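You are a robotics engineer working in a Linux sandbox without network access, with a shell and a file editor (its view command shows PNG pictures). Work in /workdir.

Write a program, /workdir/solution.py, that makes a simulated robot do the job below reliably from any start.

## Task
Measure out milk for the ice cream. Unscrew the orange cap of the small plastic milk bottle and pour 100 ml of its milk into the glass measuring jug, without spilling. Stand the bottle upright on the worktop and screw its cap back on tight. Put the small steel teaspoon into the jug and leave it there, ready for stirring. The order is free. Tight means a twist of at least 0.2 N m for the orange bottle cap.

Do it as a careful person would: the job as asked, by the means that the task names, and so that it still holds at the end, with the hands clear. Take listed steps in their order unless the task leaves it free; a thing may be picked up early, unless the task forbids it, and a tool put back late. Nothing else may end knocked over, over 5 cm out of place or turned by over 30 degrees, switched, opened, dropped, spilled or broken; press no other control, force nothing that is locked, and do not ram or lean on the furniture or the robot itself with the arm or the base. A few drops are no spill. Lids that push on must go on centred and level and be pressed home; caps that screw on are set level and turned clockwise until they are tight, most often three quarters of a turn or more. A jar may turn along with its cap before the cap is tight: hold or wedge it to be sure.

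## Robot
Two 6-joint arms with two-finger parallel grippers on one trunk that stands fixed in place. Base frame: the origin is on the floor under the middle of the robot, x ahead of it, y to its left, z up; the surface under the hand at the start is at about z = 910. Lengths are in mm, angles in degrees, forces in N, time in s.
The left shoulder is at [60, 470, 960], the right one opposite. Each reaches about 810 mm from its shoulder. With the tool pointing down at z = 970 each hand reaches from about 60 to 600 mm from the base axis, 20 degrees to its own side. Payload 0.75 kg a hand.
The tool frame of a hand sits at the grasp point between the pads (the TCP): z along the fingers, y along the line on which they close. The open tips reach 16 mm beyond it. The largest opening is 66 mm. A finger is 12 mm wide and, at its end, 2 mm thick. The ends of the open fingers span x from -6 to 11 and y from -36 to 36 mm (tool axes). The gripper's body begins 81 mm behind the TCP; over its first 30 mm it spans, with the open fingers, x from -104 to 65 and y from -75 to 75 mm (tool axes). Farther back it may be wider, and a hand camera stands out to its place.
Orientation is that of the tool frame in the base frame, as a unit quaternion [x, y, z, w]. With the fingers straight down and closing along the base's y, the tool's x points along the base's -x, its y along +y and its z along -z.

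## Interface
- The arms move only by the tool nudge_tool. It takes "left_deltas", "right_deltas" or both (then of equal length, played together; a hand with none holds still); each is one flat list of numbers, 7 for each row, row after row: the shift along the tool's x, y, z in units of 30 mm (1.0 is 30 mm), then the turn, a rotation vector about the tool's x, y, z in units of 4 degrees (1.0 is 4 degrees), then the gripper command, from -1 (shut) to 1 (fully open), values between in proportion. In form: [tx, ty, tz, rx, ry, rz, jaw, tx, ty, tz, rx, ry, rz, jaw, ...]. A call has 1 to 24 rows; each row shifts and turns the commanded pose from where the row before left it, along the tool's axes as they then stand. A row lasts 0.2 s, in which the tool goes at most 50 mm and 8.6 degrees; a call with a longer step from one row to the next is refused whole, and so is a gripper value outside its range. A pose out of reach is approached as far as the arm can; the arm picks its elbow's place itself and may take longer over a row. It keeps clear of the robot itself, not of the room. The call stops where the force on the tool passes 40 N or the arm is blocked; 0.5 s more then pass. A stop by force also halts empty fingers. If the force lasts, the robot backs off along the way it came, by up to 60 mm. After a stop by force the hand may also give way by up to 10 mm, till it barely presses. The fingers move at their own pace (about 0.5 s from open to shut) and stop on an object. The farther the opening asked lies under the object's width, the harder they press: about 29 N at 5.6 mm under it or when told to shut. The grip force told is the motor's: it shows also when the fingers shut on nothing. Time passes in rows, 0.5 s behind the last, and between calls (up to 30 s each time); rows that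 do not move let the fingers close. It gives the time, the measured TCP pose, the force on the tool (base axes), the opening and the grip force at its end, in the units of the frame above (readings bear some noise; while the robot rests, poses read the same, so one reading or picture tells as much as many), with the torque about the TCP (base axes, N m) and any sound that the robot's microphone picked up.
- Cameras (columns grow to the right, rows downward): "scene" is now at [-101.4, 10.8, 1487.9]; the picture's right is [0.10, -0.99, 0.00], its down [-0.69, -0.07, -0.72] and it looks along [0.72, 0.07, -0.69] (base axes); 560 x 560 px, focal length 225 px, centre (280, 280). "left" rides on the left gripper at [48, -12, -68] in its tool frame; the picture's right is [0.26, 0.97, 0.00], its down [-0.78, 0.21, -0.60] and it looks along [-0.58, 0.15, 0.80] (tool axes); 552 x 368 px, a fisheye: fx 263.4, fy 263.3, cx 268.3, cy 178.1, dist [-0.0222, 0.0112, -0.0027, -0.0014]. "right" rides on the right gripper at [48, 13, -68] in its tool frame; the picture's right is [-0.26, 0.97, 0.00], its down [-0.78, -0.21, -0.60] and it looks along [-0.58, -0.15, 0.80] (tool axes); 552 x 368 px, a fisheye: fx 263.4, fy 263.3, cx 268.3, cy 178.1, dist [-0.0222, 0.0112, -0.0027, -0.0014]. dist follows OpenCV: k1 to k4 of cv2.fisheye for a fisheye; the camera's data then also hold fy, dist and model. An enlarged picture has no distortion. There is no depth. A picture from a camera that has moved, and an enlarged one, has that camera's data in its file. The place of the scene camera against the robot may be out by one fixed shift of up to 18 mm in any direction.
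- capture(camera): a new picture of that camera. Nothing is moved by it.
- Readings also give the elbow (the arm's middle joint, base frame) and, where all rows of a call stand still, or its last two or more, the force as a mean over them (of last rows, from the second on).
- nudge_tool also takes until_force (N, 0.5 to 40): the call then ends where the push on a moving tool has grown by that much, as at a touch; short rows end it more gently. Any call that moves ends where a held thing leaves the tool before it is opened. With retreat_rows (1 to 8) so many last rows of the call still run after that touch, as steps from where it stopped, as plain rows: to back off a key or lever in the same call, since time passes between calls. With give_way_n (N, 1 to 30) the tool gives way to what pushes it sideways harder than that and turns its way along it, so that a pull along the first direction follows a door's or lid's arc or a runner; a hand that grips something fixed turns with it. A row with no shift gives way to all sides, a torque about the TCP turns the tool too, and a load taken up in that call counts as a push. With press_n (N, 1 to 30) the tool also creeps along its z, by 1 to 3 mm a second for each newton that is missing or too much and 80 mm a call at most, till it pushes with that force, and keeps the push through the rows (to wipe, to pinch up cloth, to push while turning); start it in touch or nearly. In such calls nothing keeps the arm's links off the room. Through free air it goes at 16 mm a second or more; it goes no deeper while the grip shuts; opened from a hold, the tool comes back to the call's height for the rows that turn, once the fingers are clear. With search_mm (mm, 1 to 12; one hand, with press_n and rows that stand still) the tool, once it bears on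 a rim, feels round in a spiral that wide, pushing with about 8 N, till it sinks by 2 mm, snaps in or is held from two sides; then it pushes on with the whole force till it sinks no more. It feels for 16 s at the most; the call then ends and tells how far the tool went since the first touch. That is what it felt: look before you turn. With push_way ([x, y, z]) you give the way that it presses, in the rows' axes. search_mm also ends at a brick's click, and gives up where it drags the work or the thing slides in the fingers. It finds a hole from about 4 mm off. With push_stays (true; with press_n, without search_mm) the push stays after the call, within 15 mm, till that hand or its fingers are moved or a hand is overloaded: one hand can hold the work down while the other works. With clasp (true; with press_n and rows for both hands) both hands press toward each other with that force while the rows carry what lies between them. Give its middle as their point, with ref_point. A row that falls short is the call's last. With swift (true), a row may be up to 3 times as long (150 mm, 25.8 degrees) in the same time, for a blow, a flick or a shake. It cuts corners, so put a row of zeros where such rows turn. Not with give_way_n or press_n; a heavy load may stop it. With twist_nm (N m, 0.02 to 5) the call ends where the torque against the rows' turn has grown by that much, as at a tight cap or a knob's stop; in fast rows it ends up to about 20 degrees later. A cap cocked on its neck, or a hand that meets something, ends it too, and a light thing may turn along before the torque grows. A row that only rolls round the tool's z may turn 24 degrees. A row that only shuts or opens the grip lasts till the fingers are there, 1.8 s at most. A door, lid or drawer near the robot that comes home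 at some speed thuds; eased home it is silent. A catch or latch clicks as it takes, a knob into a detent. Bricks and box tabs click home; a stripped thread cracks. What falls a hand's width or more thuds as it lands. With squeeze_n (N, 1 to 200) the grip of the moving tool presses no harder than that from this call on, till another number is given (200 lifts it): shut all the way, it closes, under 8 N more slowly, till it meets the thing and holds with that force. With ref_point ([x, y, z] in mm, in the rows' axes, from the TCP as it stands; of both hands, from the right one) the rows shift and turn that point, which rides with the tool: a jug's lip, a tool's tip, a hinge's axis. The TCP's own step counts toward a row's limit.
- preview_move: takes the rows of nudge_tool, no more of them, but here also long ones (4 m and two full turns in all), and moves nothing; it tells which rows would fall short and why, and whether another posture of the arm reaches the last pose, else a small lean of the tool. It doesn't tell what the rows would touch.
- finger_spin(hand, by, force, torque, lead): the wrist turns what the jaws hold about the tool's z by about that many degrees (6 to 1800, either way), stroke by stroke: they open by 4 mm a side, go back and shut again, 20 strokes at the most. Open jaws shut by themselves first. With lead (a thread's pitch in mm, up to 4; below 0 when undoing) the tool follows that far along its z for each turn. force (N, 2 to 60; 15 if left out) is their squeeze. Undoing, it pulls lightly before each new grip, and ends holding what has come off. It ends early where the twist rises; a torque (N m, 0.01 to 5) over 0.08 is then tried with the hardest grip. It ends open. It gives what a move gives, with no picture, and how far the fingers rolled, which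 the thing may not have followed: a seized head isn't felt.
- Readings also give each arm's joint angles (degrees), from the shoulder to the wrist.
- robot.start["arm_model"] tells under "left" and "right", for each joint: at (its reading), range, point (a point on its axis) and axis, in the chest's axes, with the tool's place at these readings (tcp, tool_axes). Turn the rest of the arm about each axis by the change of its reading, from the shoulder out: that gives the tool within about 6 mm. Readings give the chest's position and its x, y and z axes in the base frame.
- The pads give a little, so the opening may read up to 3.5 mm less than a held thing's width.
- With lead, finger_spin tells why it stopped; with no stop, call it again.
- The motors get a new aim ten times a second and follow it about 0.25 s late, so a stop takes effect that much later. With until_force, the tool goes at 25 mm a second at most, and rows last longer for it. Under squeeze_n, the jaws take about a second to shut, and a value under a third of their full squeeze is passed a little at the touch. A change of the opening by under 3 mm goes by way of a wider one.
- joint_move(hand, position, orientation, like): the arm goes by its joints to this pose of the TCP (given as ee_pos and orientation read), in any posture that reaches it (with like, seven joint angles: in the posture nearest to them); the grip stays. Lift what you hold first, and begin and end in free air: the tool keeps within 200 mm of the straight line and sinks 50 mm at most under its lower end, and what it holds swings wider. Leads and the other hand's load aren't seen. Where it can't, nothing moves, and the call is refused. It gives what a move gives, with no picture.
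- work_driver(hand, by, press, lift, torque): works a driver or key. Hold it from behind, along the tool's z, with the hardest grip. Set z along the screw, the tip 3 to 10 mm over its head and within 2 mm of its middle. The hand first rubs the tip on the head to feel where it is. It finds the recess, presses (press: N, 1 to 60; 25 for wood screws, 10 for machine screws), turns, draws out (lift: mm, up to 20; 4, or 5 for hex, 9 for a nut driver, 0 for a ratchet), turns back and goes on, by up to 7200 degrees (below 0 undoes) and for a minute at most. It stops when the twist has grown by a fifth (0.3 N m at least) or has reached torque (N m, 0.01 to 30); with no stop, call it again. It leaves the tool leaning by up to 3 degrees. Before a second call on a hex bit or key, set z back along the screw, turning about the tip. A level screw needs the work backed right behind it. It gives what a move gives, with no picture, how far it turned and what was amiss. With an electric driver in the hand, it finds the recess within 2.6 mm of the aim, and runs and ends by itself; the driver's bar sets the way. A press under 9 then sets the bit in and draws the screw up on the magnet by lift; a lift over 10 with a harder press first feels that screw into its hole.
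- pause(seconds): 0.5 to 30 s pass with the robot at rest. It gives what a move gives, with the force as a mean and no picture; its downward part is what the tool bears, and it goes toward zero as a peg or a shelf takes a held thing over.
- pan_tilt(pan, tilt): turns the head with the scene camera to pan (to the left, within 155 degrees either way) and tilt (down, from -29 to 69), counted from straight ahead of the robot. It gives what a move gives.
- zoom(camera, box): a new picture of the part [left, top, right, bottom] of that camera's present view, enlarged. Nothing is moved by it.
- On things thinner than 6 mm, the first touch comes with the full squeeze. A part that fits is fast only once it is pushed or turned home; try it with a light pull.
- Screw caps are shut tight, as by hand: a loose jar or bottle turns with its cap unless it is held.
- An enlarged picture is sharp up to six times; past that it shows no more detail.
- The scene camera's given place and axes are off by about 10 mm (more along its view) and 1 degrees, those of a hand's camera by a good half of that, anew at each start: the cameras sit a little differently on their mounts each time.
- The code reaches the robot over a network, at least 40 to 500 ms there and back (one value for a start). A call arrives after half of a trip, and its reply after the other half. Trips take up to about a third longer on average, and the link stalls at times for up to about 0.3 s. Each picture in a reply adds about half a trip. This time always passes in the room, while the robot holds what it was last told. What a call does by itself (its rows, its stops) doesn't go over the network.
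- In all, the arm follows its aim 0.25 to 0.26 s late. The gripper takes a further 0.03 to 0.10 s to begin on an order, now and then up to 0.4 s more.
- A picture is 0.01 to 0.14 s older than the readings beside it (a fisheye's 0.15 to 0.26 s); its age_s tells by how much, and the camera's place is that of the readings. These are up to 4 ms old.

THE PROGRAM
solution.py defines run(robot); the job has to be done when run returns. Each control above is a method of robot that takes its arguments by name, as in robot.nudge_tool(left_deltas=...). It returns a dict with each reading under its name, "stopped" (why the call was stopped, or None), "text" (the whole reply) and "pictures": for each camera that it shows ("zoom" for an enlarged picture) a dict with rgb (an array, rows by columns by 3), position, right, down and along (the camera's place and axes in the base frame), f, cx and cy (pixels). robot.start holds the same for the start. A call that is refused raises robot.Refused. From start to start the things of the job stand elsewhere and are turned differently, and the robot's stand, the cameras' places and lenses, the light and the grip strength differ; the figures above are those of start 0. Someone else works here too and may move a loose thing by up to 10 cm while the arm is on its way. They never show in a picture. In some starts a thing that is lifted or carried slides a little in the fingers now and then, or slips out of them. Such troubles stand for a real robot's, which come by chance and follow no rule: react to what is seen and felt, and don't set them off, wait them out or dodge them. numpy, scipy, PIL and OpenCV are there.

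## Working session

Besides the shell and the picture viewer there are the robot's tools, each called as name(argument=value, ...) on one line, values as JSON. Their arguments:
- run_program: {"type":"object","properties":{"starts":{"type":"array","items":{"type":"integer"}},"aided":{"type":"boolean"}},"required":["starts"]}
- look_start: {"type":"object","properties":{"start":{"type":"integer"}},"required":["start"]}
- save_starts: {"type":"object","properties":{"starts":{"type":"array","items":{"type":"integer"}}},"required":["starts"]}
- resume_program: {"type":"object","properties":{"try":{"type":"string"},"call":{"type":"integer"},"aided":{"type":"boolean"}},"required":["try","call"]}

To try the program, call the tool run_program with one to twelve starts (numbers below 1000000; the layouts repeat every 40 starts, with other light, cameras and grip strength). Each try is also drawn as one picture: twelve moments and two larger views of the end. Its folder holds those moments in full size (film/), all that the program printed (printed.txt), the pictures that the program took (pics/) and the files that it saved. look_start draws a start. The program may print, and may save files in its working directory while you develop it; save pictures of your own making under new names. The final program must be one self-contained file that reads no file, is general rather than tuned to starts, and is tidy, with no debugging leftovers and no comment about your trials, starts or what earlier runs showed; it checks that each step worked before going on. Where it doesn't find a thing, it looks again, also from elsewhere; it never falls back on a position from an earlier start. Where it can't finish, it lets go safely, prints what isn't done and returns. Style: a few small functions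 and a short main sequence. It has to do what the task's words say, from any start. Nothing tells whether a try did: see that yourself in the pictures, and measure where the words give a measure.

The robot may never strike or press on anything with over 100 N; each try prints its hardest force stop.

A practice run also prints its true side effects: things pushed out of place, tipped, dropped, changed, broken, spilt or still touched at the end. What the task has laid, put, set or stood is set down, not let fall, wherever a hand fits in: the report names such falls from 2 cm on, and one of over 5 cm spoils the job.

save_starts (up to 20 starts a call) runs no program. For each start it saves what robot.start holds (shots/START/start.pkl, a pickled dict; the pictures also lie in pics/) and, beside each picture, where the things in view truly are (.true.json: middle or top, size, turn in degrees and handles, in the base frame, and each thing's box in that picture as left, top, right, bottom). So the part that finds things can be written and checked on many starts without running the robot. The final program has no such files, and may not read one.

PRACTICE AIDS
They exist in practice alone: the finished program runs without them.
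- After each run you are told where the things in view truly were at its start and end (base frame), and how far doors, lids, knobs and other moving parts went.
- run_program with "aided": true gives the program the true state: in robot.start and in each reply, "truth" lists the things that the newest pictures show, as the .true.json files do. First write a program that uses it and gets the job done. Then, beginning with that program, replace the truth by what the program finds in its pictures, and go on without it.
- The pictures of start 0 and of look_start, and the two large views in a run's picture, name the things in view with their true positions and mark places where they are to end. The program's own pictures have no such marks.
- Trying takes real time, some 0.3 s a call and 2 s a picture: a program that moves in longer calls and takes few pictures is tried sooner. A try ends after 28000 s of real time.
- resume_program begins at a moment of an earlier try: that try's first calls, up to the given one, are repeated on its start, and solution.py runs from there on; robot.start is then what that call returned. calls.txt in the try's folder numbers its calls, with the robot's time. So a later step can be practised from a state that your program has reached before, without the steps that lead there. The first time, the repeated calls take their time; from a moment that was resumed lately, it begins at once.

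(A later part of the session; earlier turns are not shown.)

```bash
cd /workdir && cat src/c_shapes.py src/d_hand.py
```

```text
# ---------------------------------------------------------------- outlines, in each thing's own frame

NECK, CAP_MIDDLE, BOTTLE_TOP, JUG_TOP = 164, 175, 184, 116
FINGER_EDGES = (((14.4, 49.7, -18), (8.2, 37.1, 12), 14, -X),
                ((6, 33, 16.3), (0, 33, 16.3), 6, -Z),
                ((-3.5, 33.4, 12), (-18.6, 37.5, -30), 16, X))
SPOON_PROFILE = np.array([[0, 2.5, 3], [3, 4.4, 3], [18, 4.7, 3], [55, 3.3, 8], [85, 2, 13.5], [93, 2.5, 12],
                          [97, 8, 11.5], [104, 12.6, 11], [115, 14.5, 10.5], [126, 12.8, 10], [135, 8.5, 9.5],
                          [140, 3.5, 9]])


def arc(eye, r, z, angles):
    """Points round the z axis; angle 0 faces the eye."""
    a = np.radians(angles + heading(eye))
    return np.column_stack(np.broadcast_arrays(r * np.cos(a), r * np.sin(a), z))


def towards_axis(points):
    return -unit(points * [1, 1, 0])


def band(eye, channel, least, r, low, high):
    """The two sides, the near lower edge and the near upper edge of a band round the z axis."""
    graze = np.degrees(np.arccos(min(r / np.hypot(*eye[:2]), 1)))
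    sides = [arc(eye, r, np.linspace(low + 3, high - 3, int(high - low) // 4), a) for a in (graze, -graze)]
    front = np.linspace(13 - graze, graze - 13, 15)
    return [Edge(channel, least, side, towards_axis(side)) for side in sides] + [
        Edge(channel, least, arc(eye, r, low, front), Z), Edge(channel, least, arc(eye, r, high, front), -Z)]


def cap_shape(eye):
    edges = band(eye, "orange", 0.2, 20.4, 166, BOTTLE_TOP)
    if eye[2] > BOTTLE_TOP:
        back = arc(eye, 19.9, BOTTLE_TOP, np.linspace(95, 265, 15))
        edges[3] = Edge("orange", 0.2, back, towards_axis(back))
    return edges


def bottle_shape(eye):
    return band(eye, "label", 0.12, 31.2, 19.5, 81.7) + cap_shape(eye)


def held_bottle_shape(eye):
    """The sides of the label, as far as the fingers leave them free, and the orange ring above it."""
    sides = band(eye, "dark", 0.1, 31.2, 19, 60)[:2]
    return sides + [Edge("orange", 0.12, arc(eye, 31.2, z, np.linspace(-60, 60, 25)), inward)
                    for z, inward in ((81.7, Z), (86, -Z))]


def held_cap_shape(eye):
    near, far = arc(eye, 20.4, 166, np.arange(-50, 51, 4)), arc(eye, 19.9, BOTTLE_TOP, np.arange(122, 239, 4))
    return [Edge("orange", 0.15, near, Z), Edge("orange", 0.15, far, towards_axis(far))]


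def neck_shape(eye):
    """The bright flange under the thread."""
    outer, inner = (arc(eye, r, NECK, np.arange(0, 360, 6)) for r in (20.7, 17.7))
    return [Edge("bright", 0.02, outer, towards_axis(outer)), Edge("bright", 0.02, inner, -towards_axis(inner))]


def jug_rim(eye, r, z, angles):
    """Like `arc`, with the spout at +x."""
    from_spout = (angles + heading(eye) + 180) % 360 - 180
    return arc(eye, r + 11.7 * np.exp(-(from_spout / 14) ** 2), z, angles)


def jug_bore(z):
    return 52.5 + 0.157 * z


def jug_shape(eye):
    inner = jug_rim(eye, 71.6, 114.9, np.arange(-180, 180, 6))
    far, near = jug_rim(eye, 75.7, 115.3, np.arange(102, 259, 6)), jug_rim(eye, 75.5, 110.3, np.arange(-78, 79, 6))
    return [Edge("green", 0.04, inner, -towards_axis(inner)), Edge("green", 0.04, far, towards_axis(far)),
            Edge("green", 0.04, near, towards_axis(near)),
            Edge("green", 0.02, arc(eye, 54.7, 2, np.linspace(-55, 55, 25)), Z),
            Edge("green", 0.015, arc(eye, 58.3, 7.4, np.linspace(115, 245, 25)), -Z)]


def spoon_side(sign):
    """The spoon's origin lies under the end of its handle, and +x points to the bowl."""
    x = np.r_[0:92:4, 93:141:2.6]
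    return np.column_stack([x, sign * np.interp(x, *SPOON_PROFILE.T[:2]), np.interp(x, *SPOON_PROFILE.T[::2])])


def spoon_shape(eye):
    ends = [np.linspace([x, -2, z], [x, 2, z], 5) for x, _, z in SPOON_PROFILE[[0, -1]]]
    return [Edge("dark", 0.06, spoon_side(sign), -sign * Y) for sign in (1, -1)] + [
        Edge("dark", 0.06, ends[0], X), Edge("dark", 0.06, ends[1], -X)]


def finger_shape(eye):
    return [Edge("dark", 0.3, np.linspace(a, b, count) * [1, sign, 1], inward)
            for a, b, count, inward in FINGER_EDGES for sign in (1, -1)]


# ---------------------------------------------------------------- finding things

def top_view(view, channel, height, near, within, step=2):
    """A channel redrawn as if seen from straight above, and the place that each of its cells shows."""
    line = np.arange(-within, within + 1, step)
    places = np.stack(np.broadcast_arrays(near[0] + line, near[1] + line[:, None], WORKTOP + height), -1)
    return np.nan_to_num(view.sample(channel, view.project(places)), nan=2).astype(np.float32), places


def matches(image, places, parts, around, yaws, least):
    """Scores and standing poses, best first, at which a top view is high along each part and low on the points around."""
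    middle = around.mean(0) * [1, 1, 0]

    def mean(points, yaw):
        columns, rows = np.int32(np.round((points - middle) @ turn(Z * yaw).T / 2) + 55).T[:2]
        kernel = np.zeros((111, 111), np.float32)
        kernel[rows, columns] = 1
        return cv2.filter2D(image, -1, kernel / kernel.sum(), borderType=cv2.BORDER_REPLICATE)

    scores = np.array([np.min([mean(part, yaw) for part in parts], 0) - 1.5 * mean(around, yaw) for yaw in yaws])
    best = scores.max(0)
    peaks = np.argwhere((best == ndimage.maximum_filter(best, 25)) & (best > least))
    return [(best[i, j], standing(places[i, j], yaws[scores[:, i, j].argmax()]).moved(-middle))
            for i, j in sorted(peaks, key=lambda at: -best[tuple(at)])[:3]]


def spoon_guesses(view, near, within):
    dark, places = top_view(view, "dark", 8, near, within)
    worktop = cv2.morphologyEx(cv2.medianBlur(dark, 5), cv2.MORPH_OPEN, np.ones((21, 21)))
    spots = np.clip(np.abs(dark - worktop) * 3 - 0.3, 0, 1)
    spots[worktop > 0.9] = 0.5
    bowl = arc(X, 9, 0, np.arange(0, 360, 15)) * [1.6, 1, 0] + X * 116
    around = np.concatenate([spoon_side(sign) * [1.2, 1, 1] + [-14, 14 * sign, 0] for sign in (1, -1)])
    parts = np.linspace(8 * X, 50 * X), np.linspace(50 * X, 92 * X), bowl
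    return matches(cv2.GaussianBlur(spots, (0, 0), 0.8), places, parts, around, range(0, 360, 6), 0.4)


def jug_guesses(view, near, within):
    green, places = top_view(view, "green", JUG_TOP - 3, near, within)
    lines = np.clip(cv2.morphologyEx(green, cv2.MORPH_TOPHAT, np.ones((9, 9))) * 5, 0, 1)
    inside, rim, outside = (arc(X, r, 0, np.arange(0, 360, 3)) for r in (63, 73.6, 84))
    for score, guess in matches(cv2.GaussianBlur(lines, (0, 0), 1), places, [rim], np.r_[inside, outside], [0], 0.15):
        pose = fit(view, jug_shape, guess, (20, 20, 20, 1, 1, 0.01), (20, 12, 6, 3))[0]
        yield score, sweep(view, jug_shape, [pose.moved(angles=Z * yaw) for yaw in range(0, 360, 4)])


def bottle_guesses(view, near, within):
    """Orange blobs, each as far off as a cap of that apparent width would be."""
    orange, green = view.channels["orange"], view.channels["green"]
    blobs, count = ndimage.label(ndimage.binary_closing((orange > 0.75) & (green < -0.38) & (orange + green > 0.15)))
    sizes = np.bincount(blobs.ravel())[1:]
    for index in np.argsort(-sizes)[:min(8, np.sum(sizes > 25))]:
        rays = view.rays(np.argwhere(blobs == index + 1)[:, ::-1] + 0.5)
        middle = unit(rays.max(0) + rays.min(0))
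        cap = view.camera.p + middle * 41 / (np.ptp(rays @ unit(np.cross(middle, Z))) + 0.5 / view.f)
        if gap(cap, near) < within:
            for lean in (0 * X, 4 * X, -4 * X, 4 * Y, -4 * Y):
                yield 0.7, Pose(cap, turn(lean)).moved(-Z * CAP_MIDDLE)


Thing = namedtuple("Thing", "name shape guesses spread middle enough")
SPOON = Thing("teaspoon", spoon_shape, spoon_guesses, (15, 15, 15, 0.3, 0.3, 8), (70, 0, 7), 0.55)
JUG = Thing("jug", jug_shape, jug_guesses, (20, 20, 20, 3, 3, 8), (0, 0, 60), 0.42)
BOTTLE = Thing("bottle", bottle_shape, bottle_guesses, (20, 20, 20, 4, 4, 1), (0, 0, 90), 0.6)


def find(view, thing, near, within):
    """How well a thing shows within that distance of the pose where it is expected (0 to 1), and its pose."""
    best, unmoved = (0, None), [] if thing is SPOON else [(2 * thing.enough - 0.5, near)]
    for score, guess in chain(unmoved, thing.guesses(view, near @ thing.middle, within)):
        pose, share = fit(view, thing.shape, guess, thing.spread)
        if (score + share) / 2 > best[0] and abs(pose.p[2] - WORKTOP) < 60 and pose.R[2, 2] > 0.97:
            best = (score + share) / 2, pose
        if best[0] > 0.75:
            break
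    return best


class Head:
    """The scene camera. Its tilt and height are corrected by the jug, which stands upright on the worktop."""

    def __init__(self, robot):
        self.robot = robot
        robot.pan_tilt(pan=0, tilt=42)
        self.wide = View(robot.capture(camera="scene")["pictures"]["scene"])
        jug, camera = self.locate(JUG), self.wide.camera
        if jug:
            level = turn(np.degrees(np.cross(jug.R[:, 2], Z)))
            self.wide.camera = Pose([*camera.p[:2], WORKTOP - (level @ (jug.p - camera.p))[2]], level @ camera.R)

    def zoom(self, place, half=47):
        return zoom(self.robot, "scene", self.wide, place, half)

    def inspect(self, thing, near):
        return find(self.zoom(near @ thing.middle), thing, near, 120)

    def locate(self, thing, near=None):
        """A thing's pose, or None. It is looked for at `near` first, then all over the worktop."""
        quality, pose = self.inspect(thing, near) if near else (0, None)
        if quality < thing.enough:
            guesses = [guess for tile in np.array([[500, 210, 950], [500, -210, 950]])
                       for guess in thing.guesses(self.zoom(tile, int(self.wide.f * 0.45)), tile, 290)]
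            tried = []
            for _, guess in sorted(guesses, key=lambda pair: -pair[0]):
                if quality < 0.7 and len(tried) < 4 and all(gap(guess.p, place) > 30 for place in tried):
                    tried.append(guess.p)
                    quality, pose = max((quality, pose), self.inspect(thing, guess), key=lambda pair: pair[0])
        return pose if quality >= thing.enough else None

    def standing(self, thing, near=None):
        """Like `locate`, with the distance taken from where the line of sight meets the worktop."""
        pose = self.locate(thing, near)
        if pose:
            ray = pose.p - self.wide.camera.p
            return standing(pose.p + ray * (WORKTOP - pose.p[2]) / ray[2], heading(pose.R[:, 0]))
        return None


# ---------------------------------------------------------------- arms

UPPER_ARM, FOREARM, WRIST, BEND = 305.9, 300, 200, 11.31
LOWEST, HIGHEST = np.array([-170, -95, 40, -170, 12, -173]), np.array([170, 66, 170, 170, 124, 173])
FORWARD = turn(Y * 90)
HAND_BALLS = np.array([[0, 35, -30, 18], [0, -35, -30, 18], [0, 55, -95, 26], [0, -55, -95, 26], [0, 0, -115, 35],
                       [-82, 0, -100, 28], [-45, 0, -115, 22], [48, 0, -85, 25], [0, 0, -160, 35]])


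def pointing(azimuth, pitch):
    """Tool axes that point that way and dip by `pitch`, with the hand's camera below."""
    return turn(Z * azimuth) @ turn(Y * pitch) @ FORWARD


def raised(pose, height):
    return pose + Z * max(WORKTOP + height - pose.p[2], 0)


class Arm:
    """The kinematics of one arm. Side is 1 for the right one and -1 for the left."""

    def __init__(self, side):
        self.side, self.shoulder = side, np.array([60, -470 * side, 960])

    def elbow(self, q):
        return self.shoulder + turn(Z * self.side * q[0]) @ turn(Y * (q[1] + BEND)) @ Z * UPPER_ARM

    def tool(self, q):
        forearm = turn(Z * self.side * q[0]) @ turn(Y * (q[1] + q[2] - 90))
        axes = forearm @ turn(X * self.side * q[3]) @ turn(Y * q[4]) @ turn(X * self.side * q[5]) @ FORWARD
        return Pose(self.elbow(q) + forearm[:, 0] * FOREARM + axes[:, 2] * WRIST, axes)

    def joints(self, pose):
        wrist = pose @ (-Z * WRIST) - self.shoulder
        reach = np.linalg.norm(wrist)
        upper, lower = (np.degrees(np.arccos(np.clip((a * a + reach ** 2 - b * b) / (2 * a * reach), -1, 1)))
                        for a, b in ((UPPER_ARM, FOREARM), (FOREARM, UPPER_ARM)))
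        rise = np.degrees(np.arcsin(wrist[2] / reach))
        lean, dip = 90 - rise - upper - BEND, lower - rise
        m = (turn(Z * heading(wrist)) @ turn(Y * dip)).T @ pose.R @ FORWARD.T
        roll, bend, spin = np.degrees([np.arctan2(m[1, 0], -m[2, 0]), np.arccos(np.clip(m[0, 0], -1, 1)),
                                       np.arctan2(m[0, 1], m[0, 2])])
        return np.array([self.side * heading(wrist), lean, dip + 90 - lean, self.side * roll, bend, self.side * spin])

    def room(self, pose, tubes=()):
        """The least margin of a pose: in mm to the worktop and to upright tubes, and 2 for each degree of a joint."""
        q = self.joints(pose)
        balls = np.r_[pose @ HAND_BALLS[:, :3], np.linspace(pose @ (-Z * WRIST), self.elbow(q), 7)]
        radii = np.r_[HAND_BALLS[:, 3], [40] * 7]
        margins = [2 * (q - LOWEST), 2 * (HIGHEST - q), balls[:, 2] - radii - WORKTOP]
        for foot, radius, wall, height in tubes:
            outside = np.maximum([np.abs(gap(balls, foot) - radius) - wall, balls[:, 2] - WORKTOP - height], 0)
            margins.append(np.hypot(*outside) - radii)
        return min(margin.min() for margin in margins)


class Hand(Arm):
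    """An arm with its gripper and camera. It learns two errors of its soft joints as it goes:

    `lag`, by how much each joint stays behind its command (a bias, and a part that depends on the way it turns),
    and `slack`, by how much each joint truly differs from its reading. `seat` is a held thing's pose in the tool frame.
    """

    def __init__(self, robot, name):
        super().__init__(1 if name == "right" else -1)
        self.robot, self.name, self.jaw = robot, name, 1
        self.lag = np.array([[0.05, 0.15], [-0.9, 1.1], [-0.1, 0.45], [0, 0.25], [0, 0.25], [0.05, 0.2]])
        self.lag_doubt = np.array([np.diag(sigma) ** 2 for sigma in [(0.1, 0.05), (0.4, 0.4)] + [(0.2, 0.07)] * 4])
        self.slack, self.landmark = np.zeros(6), np.zeros(2)
        self.slack_doubt = np.diag([1.5, 1.5, 1.5, 2.5, 2.5, 2.5, 500, 500]) ** 2
        self.read(robot.start)
        self.settle()
        self.last_look, self.sighting, self.seat = self.q, None, None
        self.mount = self.find_mount(robot.start["pictures"][name])

    def find_mount(self, picture):
        """The camera's pose in the tool frame, corrected by the look of the open fingers."""
        given = self.pose.inv @ View(picture).camera
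        fingers, share = fit(View(picture, given), finger_shape, Pose(), [5] * 3 + [0.4] * 3, (40, 20, 10, 5, 3))
        return fingers.inv @ given if share > 0.5 else given

    @property
    def pose(self):
        return self.tool(self.q + self.slack)

    @property
    def goal(self):
        return self.tool(self.aim + self.slack)

    def angles(self, pose):
        """The joint readings for a pose, which is drawn in towards the shoulder as far as the arm needs."""
        while (self.joints(pose) - self.slack)[2] < LOWEST[2] - 3:
            pose = pose + 2 * unit((self.shoulder - pose @ (-Z * WRIST)) * [1, 1, 0.2])
        return np.clip(self.joints(pose) - self.slack, LOWEST - 3, HIGHEST + 0.5)

    def read(self, reply):
        axes = Rotation.from_quat(reply[self.name + "_orientation"]).as_matrix()
        self.q = self.joints(Pose(reply[self.name + "_ee_pos"], axes))
        self.width, self.moment = reply[self.name + "_width"], np.array(reply[self.name + "_moment"])

    def settle(self):
        """Take the present readings as what was commanded, as they are after a stop."""
        self.aim, self.command, self.lead = self.q, self.tool(self.q), np.zeros(6)

    def load_changed(self):
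        self.lag_doubt[:, 0, 0] += np.array([0.2, 1, 0.5, 0.5, 0.7, 0.3]) ** 2

    def send(self, poses, **options):
        """Command these poses, one after the other. Gives the reason if the robot stopped on the way."""
        rows = []
        for pose in poses:
            for command in between(self.command, pose, steps(self.command, pose, 45, 8)):
                step, self.command = self.command.inv @ command, command
                rows.append([*(step.p / 30), *(rotvec(step.R) / 4), self.jaw])
        for first in range(0, len(rows), 24):
            deltas = np.ravel(rows[first:first + 24]).astype(float).tolist()
            reply = self.robot.nudge_tool(**{self.name + "_deltas": deltas}, **options)
            self.read(reply)
            if reply["stopped"]:
                self.seat = self.seat if self.width > 1.5 else None
                self.settle()
                self.load_changed()
                return reply["stopped"]
        return None

    def follow(self, path, free=True, **options):
        """Go through joint angles, leading each joint by its lag. In free air, learn from what is left over."""
        start, way, poses = self.q, np.zeros(6), []
        last = self.q if path[0] is self.aim else self.aim
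        for q in path:
            turning = np.abs(q - last) > 0.12
            way, last = np.where(turning, np.sign(q - last), way), np.where(turning, q, last)
            self.lead = np.where(turning, self.lag[:, 0] + way * self.lag[:, 1], self.lead)
            poses.append(self.tool(np.clip(q + self.lead, LOWEST - 5, HIGHEST + 1.5)))
        stopped = self.send(poses, **options)
        if stopped:
            return stopped
        self.aim, far = path[-1], np.linalg.norm(self.q - start) / 60
        driven = np.maximum(way * (self.q - start), way * (self.aim - self.q)) > 0.08
        for j in np.flatnonzero(driven & free):
            doubt = self.lag_doubt[j] + np.diag([0.04 + 0.3 * far, 0.02 + (0.2 if j == 1 else 0.04) * far]) ** 2
            h = np.array([1, way[j]])
            gain = doubt @ h / (h @ doubt @ h + (0.15 if j < 3 else 0.3) ** 2)
            self.lag[j] += gain * np.clip(self.aim[j] - self.q[j], -2, 2)
            self.lag_doubt[j] = doubt - np.outer(gain, h @ doubt)
        return None

    def move(self, pose, step=22, angle=5, tries=1, **options):
        """Go in a straight line, by so many mm and degrees a row. Further tries take out what is left."""
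        path = [self.angles(each) for each in between(self.goal, pose, steps(self.goal, pose, step, angle))]
        stopped = self.follow(path, **options)
        for _ in range(tries - 1):
            if not stopped and np.linalg.norm(self.pose.p - pose.p) > 0.8:
                stopped = self.follow([self.aim], **options)
        return stopped

    def travel(self, pose, height=250):
        """Rise to that height over the worktop, go over to a pose by the joints, and come down on it."""
        if self.goal.p[2] < WORKTOP + height - 20:
            self.go(raised(self.goal, height))
        path = [self.aim]
        for q in np.linspace(self.aim, self.angles(raised(pose, height)), 150):
            if steps(self.tool(path[-1]), self.tool(q), 26, 6) > 1:
                path.append(q)
        if self.follow(path[1:] + [q]):
            raise Failed(f"the {self.name} hand was stopped on its way")
        if pose.p[2] < WORKTOP + height:
            self.go(pose)

    def go(self, pose, **options):
        """Like `move`, where nothing may be in the way."""
        if self.move(pose, **options):
            raise Failed(f"the {self.name} hand was stopped on its way")

    def touch_down(self, pose, above, below):
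        """Sink past a pose until something bears the hand, and stay there, barely pressing. Tells if it touched."""
        self.move(pose + Z * above, step=10)
        offset = np.clip(self.pose.p[2] - self.goal.p[2], -3, 3)
        for height in np.arange(above - 5, -below - 8, -5):
            before = self.pose.p[2]
            stopped = self.move(pose + Z * height, free=False)
            if stopped or self.pose.p[2] > max(self.goal.p[2] + offset + 5.5, before - 1.5):
                self.aim = self.q
                self.send([self.tool(self.q + self.lead)])
                self.load_changed()
                return True
        return False

    def grip(self, jaw):
        self.jaw, self.seat = jaw, None
        self.send([self.command] * 3)
        return self.width

    def look(self):
        """A picture from the hand, taken after the camera's delay has passed."""
        time.sleep(0.3)
        return View(self.robot.capture(camera=self.name)["pictures"][self.name], self.pose @ self.mount)

    def locate(self, thing, near, fresh=False):
        """Where a standing thing is, as this hand sees it, or None. `fresh` if it last looked at another."""
        view = self.look()
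        quality, pose = find(view, thing, near, 170)
        if quality < thing.enough:
            return None
        if thing is SPOON:
            return pose
        seen = self.pose.inv @ pose
        self.learn(seen, fresh)
        pose = self.pose @ seen
        return standing(pose @ thing.middle, heading(pose.R[:, 0]))

    def learn(self, seen, fresh):
        """Kalman update of the slack from a thing, seen in the tool frame, that stands upright on the worktop."""
        def error(state):
            thing = self.tool(self.q + state[:6]) @ seen
            return np.r_[thing @ (Z * 120) - [*state[6:], WORKTOP + 120], np.degrees(axes @ thing.R[:, 2])]

        place = (self.pose @ seen).p
        along = unit((place - (self.pose @ self.mount).p) * [1, 1, 0])
        axes = np.array([along, np.cross(Z, along)])
        doubt = self.slack_doubt
        doubt[:6, :6] += np.eye(6) * (0.02 + (np.linalg.norm(self.q - self.last_look) / 150) ** 2)
        if fresh or np.linalg.norm(place[:2] - self.landmark) > 25:
            doubt[6:], doubt[:, 6:], self.landmark = 0, 0, place[:2]
            doubt[6:, 6:] = np.eye(2) * 500 ** 2
        state = np.r_[self.slack, self.landmark]
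        slope = np.array([error(state + d) - error(state) for d in np.eye(8) / 100]).T * 100
        gain = doubt @ slope.T @ np.linalg.inv(slope @ doubt @ slope.T + np.diag([2, 2, 2, 2, 0.4]) ** 2)
        state -= gain @ error(state)
        self.slack, self.landmark, self.last_look = state[:6], state[6:], self.q
        self.slack_doubt = doubt - gain @ slope @ doubt

    def own(self, pose):
        """A pose that the head gave, shifted to where this hand finds it."""
        if self.sighting is None:
            return pose
        q, seen, by_head = self.sighting
        return pose + (self.tool(q + self.slack) @ seen - by_head) * [1, 1, 0]

    def park(self):
        self.travel(Pose([300, -470 * self.side, WORKTOP + 250], pointing(0, 90)))
```

```bash
cd /workdir && cat src/e_scene.py src/f_spoon.py src/g_bottle.py src/h_cap.py src/i_pour.py
```

```text
# ---------------------------------------------------------------- the scene

def best_of(options, rooms, wanted=10):
    """Of (cost, option) pairs the cheapest with the wanted room, else the one with most: its room and itself."""
    best = -np.inf, None
    for _, option in sorted(options, key=lambda pair: pair[0]):
        room = min(rooms(option))
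        if room > best[0] + 1:
            best = room, option
        if room >= wanted:
            break
    return best


class Scene:
    """The head, the hands, and where the head last saw the things."""

    def __init__(self, robot):
        self.robot, self.places = robot, {}
        self.hands = [Hand(robot, "left"), Hand(robot, "right")]
        self.clear()
        self.head = Head(robot)

    def clear(self):
        """Open and park the hands that hold nothing."""
        for hand in self.hands:
            if abs(hand.pose.p[1]) < 440 and not hand.seat:
                hand.jaw = 1
                hand.park()

    def look_for(self, thing, again=True):
        """Where a thing stands now. If it does not show, look again with the empty hands out of the way."""
        place = self.head.standing(thing, self.places.get(thing))
        if not place and again:
            self.clear()
            place = self.head.standing(thing)
            if not place:
                raise Failed(f"the {thing.name} was not found")
        self.places[thing] = place or self.places[thing]
        return self.places[thing]

    def tubes(self, hand, bottle=True):
        """What a hand keeps clear of, each as (foot, radius, half the wall's thickness, height)."""
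        parts = (0, 72, 4, JUG_TOP), (76, 0, 12, JUG_TOP), (-95, 0, 12, 106), (-114, 0, 12, 106)
        tubes = [(hand.own(self.places[JUG]) @ (X * x), *size) for x, *size in parts]
        return tubes + [(hand.own(self.places[BOTTLE]).p, 0, 32, BOTTLE_TOP)] * bottle

    def compare(self, hand, thing):
        """A thing as a hand sees it, or None. The head looks too, so that the hand can use what the head sees."""
        seen = hand.locate(thing, hand.own(self.places[thing]), fresh=True)
        if seen and not hand.sighting:
            by_head = self.look_for(thing, again=False)
            if gap(seen.p, by_head.p) < 70:
                hand.sighting = hand.q, hand.pose.inv @ seen.p, by_head.p
        return seen

    def sight(self, hand):
        """Take a hand to where it sees the jug, unless it has been compared with the head before."""
        for swing in (0, 25, -25):
            if not hand.sighting:
                jug = self.places[JUG].p
                azimuth = heading(jug - hand.shoulder) + swing
                hand.travel(Pose(jug + turn(Z * azimuth) @ [-190, 0, 250], pointing(azimuth, 60)))
                self.compare(hand, JUG)
        if not hand.sighting:
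            raise Failed(f"the {hand.name} hand did not see the jug")


def retry(step, *arguments, tries=4):
    """Do a step, and begin it anew where it fails."""
    for _ in range(tries - 1):
        try:
            return step(*arguments)
        except Failed as reason:
            print(f"Trying again, as {reason}.")
    return step(*arguments)


# ---------------------------------------------------------------- the teaspoon

SPOON_HOLD, TIPS, BOWL_TIP = 32, 16, np.array([138, 0, 8])


def spoon_grasp(hand, spoon, tubes):
    """The most upright grasp of the handle, as the tool's pose in the spoon's frame."""
    options = [(abs(pitch + 3) + 3 * abs(roll) + 2 * abs(yaw),
                Pose(X * (SPOON_HOLD + abs(roll) / 2), turn(Z * yaw) @ turn(X * roll) @ turn(Y * (180 + pitch))))
               for pitch, roll, yaw in product(range(-24, 25, 8), range(-24, 25, 8), (0, 7, -7))]
    return best_of([(cost, tips.moved(-Z * TIPS)) for cost, tips in options],
                   lambda grasp: (hand.room((spoon @ grasp).moved(-Z * back), tubes) for back in (0, 45)))


def spoon_drop(hand, grasp, jug, tubes):
    """The tool's poses with the held spoon over the jug, and on its bottom, leaning as far as there is room."""
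    bowl = grasp.inv @ BOWL_TIP
    lean = np.degrees(np.arctan2(bowl[2] - TIPS, -bowl[0]))

    def holding(azimuth, slope, offset, height):
        axes = pointing(azimuth, 90 - slope + lean) @ turn(Z * 180)
        return Pose(jug.p + turn(Z * azimuth) @ [offset, 0, height] - axes @ bowl, axes)

    ahead = heading(jug.p - hand.shoulder)
    options = [(slope + abs(abs(swing) - 20) / 10,
                (holding(ahead + swing, slope + 14, -35, JUG_TOP + 22), holding(ahead + swing, slope, -40, 8)))
               for swing, slope in product((-65, -50, -35, -22, -14, 14, 22, 35, 50, 65), (54, 60, 66, 72, 78))]
    return best_of(options, lambda poses: (hand.room(pose, tubes) for pose in poses), 8)


def spoon_plan(scene):
    """The hand to take the spoon, and where it has to lay it for the other one if it cannot reach the jug."""
    spoon, jug, tubes, grasps, merits = scene.places[SPOON], scene.places[JUG], scene.tubes, {}, {}
    for hand in scene.hands:
        room, grasp = grasps[hand] = spoon_grasp(hand, hand.own(spoon), tubes(hand))
        room = min(room, spoon_drop(hand, grasp, hand.own(jug), tubes(hand))[0])
        if room > 3:
            merits[hand] = min(room, 8) + 30 * abs(grasp.R[2, 2])
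    if merits:
        return max(merits, key=merits.get), None
    taker, other = sorted(scene.hands, key=lambda hand: gap(hand.shoulder, jug.p))
    giver = other if grasps[other][0] > -5 else taker
    upright = Pose([SPOON_HOLD, 0, TIPS], turn(Y * 180))

    def rooms(place):
        yield giver.room(giver.own(place) @ grasps[giver][1], tubes(giver))
        yield from (taker.room(taker.own(place) @ upright + Z * height, tubes(taker)) for height in (0, 45))

    options = [(abs(x - 380) + abs(y) / 2 + abs(yaw - 20) / 3, standing([x, y], yaw).moved(-X * SPOON_HOLD))
               for x, y, yaw in product((380, 420), (0, 60, -60), range(-100, 101, 20))]
    return giver, best_of(options, rooms)[1]


def pick_spoon(scene, hand):
    """Grip the handle with the fingertips and lift it."""
    spoon = hand.own(scene.places[SPOON])
    for back in (100, 45, 45, 45):
        room, grasp = spoon_grasp(hand, spoon, scene.tubes(hand))
        if room < -5:
            raise Failed("there is no room to grip the teaspoon")
        over = (spoon @ grasp).moved([back / 5, 0, -back])
        (hand.travel if back > 45 or gap(over.p, hand.goal.p) > 70 else hand.go)(over)
        spoon, before = hand.locate(SPOON, spoon), spoon
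        if not spoon:
            raise Failed("the hand did not see the teaspoon")
        if back == 45 and gap(spoon @ SPOON.middle, before @ SPOON.middle) < 15:
            break
    pose, hand.jaw = standing(spoon.p, heading(spoon.R[:, 0])) @ grasp, -0.2
    hand.touch_down(pose, 14, 22)
    hand.jaw = -1
    hand.move(hand.goal - Z * 12 * abs(pose.R[2, 1]), free=False)
    hand.grip(-1)
    if hand.move(hand.pose + Z * 40, step=10) or not 1.5 < hand.width < 14:
        lay_down(hand, pose)
        raise Failed("the teaspoon was not in the fingers")
    hand.seat = grasp.inv


def lay_down(hand, pose, jaw=-0.2):
    hand.touch_down(pose, 14, 22)
    hand.grip(jaw)
    hand.move(pose.moved(-Z * 45))


def stand_spoon(scene, hand):
    """Stand the held spoon in the jug and let it lean there."""
    for _ in range(4):
        planned = scene.places[JUG]
        jug = hand.own(planned)
        over, inside = spoon_drop(hand, hand.seat.inv, jug, scene.tubes(hand))[1]
        hand.travel(over, 270)
        if gap(scene.look_for(JUG, again=False).p, planned.p) < 10:
            break
    hand.go(inside + Z * 60, step=14)
    seen, share = fit(hand.look(), jug_shape, jug, (8, 8, 8, 0.2, 0.2, 3))
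    if share > 0.25:
        over, inside = over + (seen.p - jug.p), inside + (seen.p - jug.p)
    hand.go(inside + Z * 20, step=12)
    hand.go(inside + Z * 2, step=6)
    if hand.width < 1.5:
        raise Failed("the teaspoon slipped away")
    hand.grip(0)
    hand.move(inside.moved(-Z * 15) + Z * 20, step=8)
    hand.move(over.moved(-Z * 15))


def put_spoon_in_jug(scene):
    for _ in range(3):
        scene.clear()
        scene.look_for(JUG), scene.look_for(BOTTLE), scene.look_for(SPOON)
        hand, relay = spoon_plan(scene)
        scene.sight(hand)
        pick_spoon(scene, hand)
        if not relay:
            return stand_spoon(scene, hand)
        pose = hand.own(relay) @ hand.seat.inv
        hand.travel(pose + Z * 30)
        lay_down(hand, pose)
    raise Failed("no hand can take the teaspoon to the jug")


# ---------------------------------------------------------------- holding the bottle

GRIP_HEIGHT, GRIP_PITCH, CARRY_HEIGHT, ROLL = 68, 12, 140, 160
SIDE_GRIP = Pose(Z * GRIP_HEIGHT, pointing(0, GRIP_PITCH))


def side_grasp(hand, place, tubes, backs=(0, 80, 170)):
    """The tool's pose round the bottle's label. It points a little forward of the arm, so that the wrist stays bent."""
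    ahead = heading(place - hand.shoulder)
    options = [(abs(swing - 22), standing(place, ahead - hand.side * swing) @ SIDE_GRIP) for swing in range(16, 77, 6)]
    return best_of(options, lambda grasp: (hand.room(grasp.moved(-Z * back), tubes) for back in backs))


def top_grasp(hand, place, roll):
    """The tool's pose on the cap, rolled clockwise."""
    return Pose(standing(place) @ (Z * (CAP_MIDDLE + 7)), pointing(heading(place - hand.shoulder) - roll, 90))


def workplace(scene, pourer, helper):
    """A free place where one hand can hold the bottle from the side while the other turns its cap."""
    tubes = scene.tubes(pourer, bottle=False)

    def rooms(place):
        yield helper.room(top_grasp(helper, place, 0) + Z * 20, tubes)
        yield from (side_grasp(hand, place, tubes)[0] for hand in (pourer, helper))
        yield from (gap(place, foot) - radius - wall - 60 for foot, radius, wall, _ in tubes)

    options = [(abs(x - 380) + abs(y - 170) / 2, standing([x, -helper.side * y]).p)
               for x, y in product((355, 380, 405, 430), range(110, 261, 30))]
    return best_of(options, rooms)[1]


def take_bottle(scene, hand):
    """Close a hand round the standing bottle, looking at it again and again on the way."""
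    bottle = hand.own(scene.look_for(BOTTLE))
    for back in (170, 170, 100, 60, 40):
        room, grasp = side_grasp(hand, bottle.p, scene.tubes(hand, bottle=False))
        if room < -5:
            raise Failed(f"the {hand.name} hand has no room to grip the bottle")
        if gap(hand.goal.p, grasp.moved(-Z * back).p) > 110:
            hand.travel(grasp.moved(-Z * back))
        hand.go(grasp.moved(-Z * back), tries=3 if back < 100 else 1)
        bottle, before = scene.compare(hand, BOTTLE) if back == 170 else hand.locate(BOTTLE, bottle), bottle
        if not bottle or back < 170 and gap(bottle.p, before.p) > 20:
            hand.go(grasp.moved(-Z * 170))
            raise Failed("the bottle was not where it had been")
    grasp = standing(bottle.p, heading(grasp.R[:, 2])) @ SIDE_GRIP
    hand.go(grasp.moved(-Z * 32), tries=3)
    if hand.move(grasp.moved(Z * 2), step=8) or not close_on_bottle(hand):
        release_bottle(hand)
        raise Failed("the bottle was not in the fingers")


def close_on_bottle(hand):
    if not 54 < hand.grip(-1) < 63:
        return False
    hand.seat = hand.pose.inv @ standing(hand.pose.p, heading(hand.pose.R[:, 2]))
    return check_seat(hand)


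def check_seat(hand):
    """Look how the bottle sits in the fingers. Tells if they still hold it well by its label."""
    view = hand.look()
    guess = sweep(view, held_bottle_shape, [(hand.pose @ hand.seat).moved(Z * z) for z in range(-75, 10)], 3)
    bottle, share = fit(view, held_bottle_shape, guess, (3, 1, 4, 0.5, 3, 0.01), pivot=GRIP_HEIGHT)
    if share > 0.4:
        hand.seat = hand.pose.inv @ bottle
    return hand.width > 54 and hand.seat.inv.p[2] < GRIP_HEIGHT + 10


def release_bottle(hand):
    hand.grip(1)
    hand.move(hand.goal.moved(-Z * 50), step=8)
    hand.move(hand.goal.moved(-Z * 120))


def stand_bottle(hand, place):
    """Lower the held bottle upright onto a place below it."""
    pose = standing(place, heading(hand.goal.R[:, 2])) @ hand.seat.inv
    hand.move(pose + Z * 30, step=14)
    hand.touch_down(pose, 12, 40)


def lift_bottle(hand):
    """Lift the held bottle higher than the jug. Where it slides in the fingers, it is stood down again."""
    start = hand.pose
    hand.load_changed()
    for height in (30, CARRY_HEIGHT):
        stopped = hand.move(start + Z * height, step=8 if height < 50 else 16)
        if not hand.seat or not check_seat(hand) or stopped:
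            if hand.seat:
                stand_bottle(hand, (start @ hand.seat).p)
            release_bottle(hand)
            raise Failed("the bottle slid in the fingers")


def bring_bottle(scene, hand, place):
    """Carry the lifted bottle to a place that the head gave, stand it there and open the fingers."""
    own = hand.own(standing(place)).p
    grasp = side_grasp(hand, own, scene.tubes(hand, bottle=False))[1]
    hand.go(grasp @ SIDE_GRIP.inv @ hand.seat.inv + Z * CARRY_HEIGHT, step=18, angle=4)
    check_seat(hand)
    stand_bottle(hand, own)
    hand.grip(1)
    scene.places[BOTTLE] = standing(place)


def fetch_bottle(scene, pourer, helper):
    """Stand the bottle at the workplace, unless it is there."""
    scene.look_for(JUG)
    bottle = scene.look_for(BOTTLE)
    place = workplace(scene, pourer, helper)
    if gap(bottle.p, place) > 25:
        hand = best_of([(hand is helper, hand) for hand in (pourer, helper)],
                       lambda hand: [side_grasp(hand, hand.own(bottle).p, scene.tubes(hand, bottle=False))[0]])[1]
        take_bottle(scene, hand)
        lift_bottle(hand)
        bring_bottle(scene, hand, place)
        release_bottle(hand)


# ---------------------------------------------------------------- the cap

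Fitting = namedtuple("Fitting", "bottle cap")


def twist(hand, cap, angles, rise=0, **options):
    """Roll the held cap clockwise from the pose `cap` through some angles, rising evenly."""
    poses = [cap.moved(Z * rise * k / len(angles), -Z * angle) @ hand.seat.inv for k, angle in enumerate(angles)]
    return hand.follow([hand.angles(pose) for pose in poses], free=False, **options)


def check_cap(hand, view):
    """Look how the cap sits in the fingers."""
    guess = sweep(view, held_cap_shape, [hand.pose @ (hand.seat + [x, 0, z])
                                         for x, z in product(range(-6, 7), range(-4, 13))], 3)
    cap, share = fit(view, held_cap_shape, guess, (3, 1, 3, 0.01, 0.01, 0.01), (6, 3, 2))
    if not 34 < hand.width < 44 or share < 0.4:
        raise Failed("the cap was not in the fingers")
    hand.seat = hand.pose.inv @ cap


def find_neck(hand, bottle, cap, depth):
    """Hold the cap up beside its pose `cap` and look past it at the neck. Gives the bottle's pose."""
    hand.go((cap @ hand.seat.inv).moved([-25, 0, -38]), step=12, tries=2)
    view = hand.look()
    check_cap(hand, view)
    view = zoom(hand.robot, hand.name, view, bottle @ (Z * NECK), 80)
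    guess = sweep(view, neck_shape, [bottle + [x, y, 0] for x, y in product(np.arange(-15, 15.1, 1.5), repeat=2)], 6)
    bottle, share = fit(view, neck_shape, guess, (3, 3, depth, 0.01, 0.01, 0.01), (12, 6, 3, 3))
    if share < 0.25:
        raise Failed("the bottle's neck was not seen")
    return bottle


def study_bottle(scene, hand):
    """Look at the free-standing bottle from two sides, so that the hand learns to point straight down on it."""
    bottle = hand.own(scene.places[BOTTLE])
    for roll in (40 * hand.side, -40 * hand.side):
        first = roll * hand.side > 0
        (hand.travel if first else hand.go)(top_grasp(hand, bottle.p, roll).moved([105, 0, -45]))
        bottle = scene.compare(hand, BOTTLE) if first else hand.locate(BOTTLE, bottle)
        if not bottle:
            raise Failed(f"the {hand.name} hand did not see the bottle")
    return bottle


def grip_cap(hand, bottle):
    """Come down on the cap with the wrist rolled clockwise, looking at it on the way, and grip it by its middle."""
    hand.go(top_grasp(hand, bottle.p, 20) + Z * 45)
    for height in (40, 24, 0, 0, 0):
        grasp = top_grasp(hand, bottle.p, ROLL) + Z * (bottle.p[2] - WORKTOP)
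        if height == 0 and np.linalg.norm(hand.pose.p - grasp.p) < 1.2:
            break
        hand.go(grasp + Z * height, step=8, angle=7, tries=1 if height else 2)
        bottle, share = fit(hand.look(), cap_shape, bottle, (6, 6, 3, 0.01, 0.01, 0.01), (40, 20, 12, 6, 3, 2))
        if share < 0.5:
            hand.go(grasp + Z * 45)
            raise Failed(f"the {hand.name} hand did not see the cap")
    hand.grip(-1)
    hand.seat = hand.pose.inv @ bottle
    check_cap(hand, hand.look())


def unscrew(hand):
    """Turn the gripped cap off. Gives the poses in which the bottle and the cap came apart."""
    cap = hand.pose @ hand.seat
    twist(hand, cap, np.arange(0, -2 * ROLL - 1, -6.4), rise=4)
    apart = hand.pose
    hand.move(apart + Z * 8, step=3, free=False)
    if hand.pose.p[2] - apart.p[2] < 4:
        raise Failed("the cap did not come off")
    hand.go(apart + Z * 25, step=8)
    bottle = find_neck(hand, standing((apart @ hand.seat).p), apart @ hand.seat, 3)
    return Fitting(bottle, apart @ hand.seat)


def screw_on(hand, fitting):
    """Set the held cap on the neck as it came off, and turn it until it is tight."""
    bottle = find_neck(hand, fitting.bottle, fitting.cap, 0.01)
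    cap = fitting.cap + (bottle.p - fitting.bottle.p)
    seated = cap @ hand.seat.inv
    hand.go(seated + Z * 24, step=10)
    hand.go(seated + Z * 16, step=4, tries=3)
    hand.move(seated - Z * 3, step=3, free=False)
    if hand.pose.p[2] - seated.p[2] > 5:
        hand.go(seated + Z * 25, step=6)
        raise Failed("the cap caught on the rim")
    start = hand.q[5]
    stopped = twist(hand, cap + Z * -3, np.arange(0, 2 * ROLL + 1, 4), rise=-3, twist_nm=0.3)
    turned = abs(hand.q[5] - start)
    hand.send([hand.command.moved(angles=Z * 0.6 * k) for k in range(1, 5)])
    return stopped, turned, hand.moment[2]


def open_bottle(scene, pourer, helper):
    fetch_bottle(scene, pourer, helper)
    bottle = study_bottle(scene, helper)
    take_bottle(scene, pourer)
    grip_cap(helper, bottle)
    return unscrew(helper)


# ---------------------------------------------------------------- pouring

def tipping(hand, jug, azimuth, tilt):
    """The tool's pose with the held bottle beside the jug and higher than its rim, tipped towards it."""
    label = standing(jug.p, azimuth).moved([0, -130 * hand.side, JUG_TOP + np.interp(tilt, [0, 60], [90, 62])])
    return label.moved(angles=-X * hand.side * tilt).moved(-Z * GRIP_HEIGHT) @ hand.seat.inv


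def pouring_azimuth(hand, jug, tubes):
    azimuths = heading(jug.p - hand.shoulder) - hand.side * np.arange(30, 81, 5)
    return best_of([(abs(azimuth - 12), azimuth) for azimuth in azimuths],
                   lambda azimuth: (hand.room(tipping(hand, jug, azimuth, tilt), tubes) for tilt in (0, 50, 90)))[1]
```

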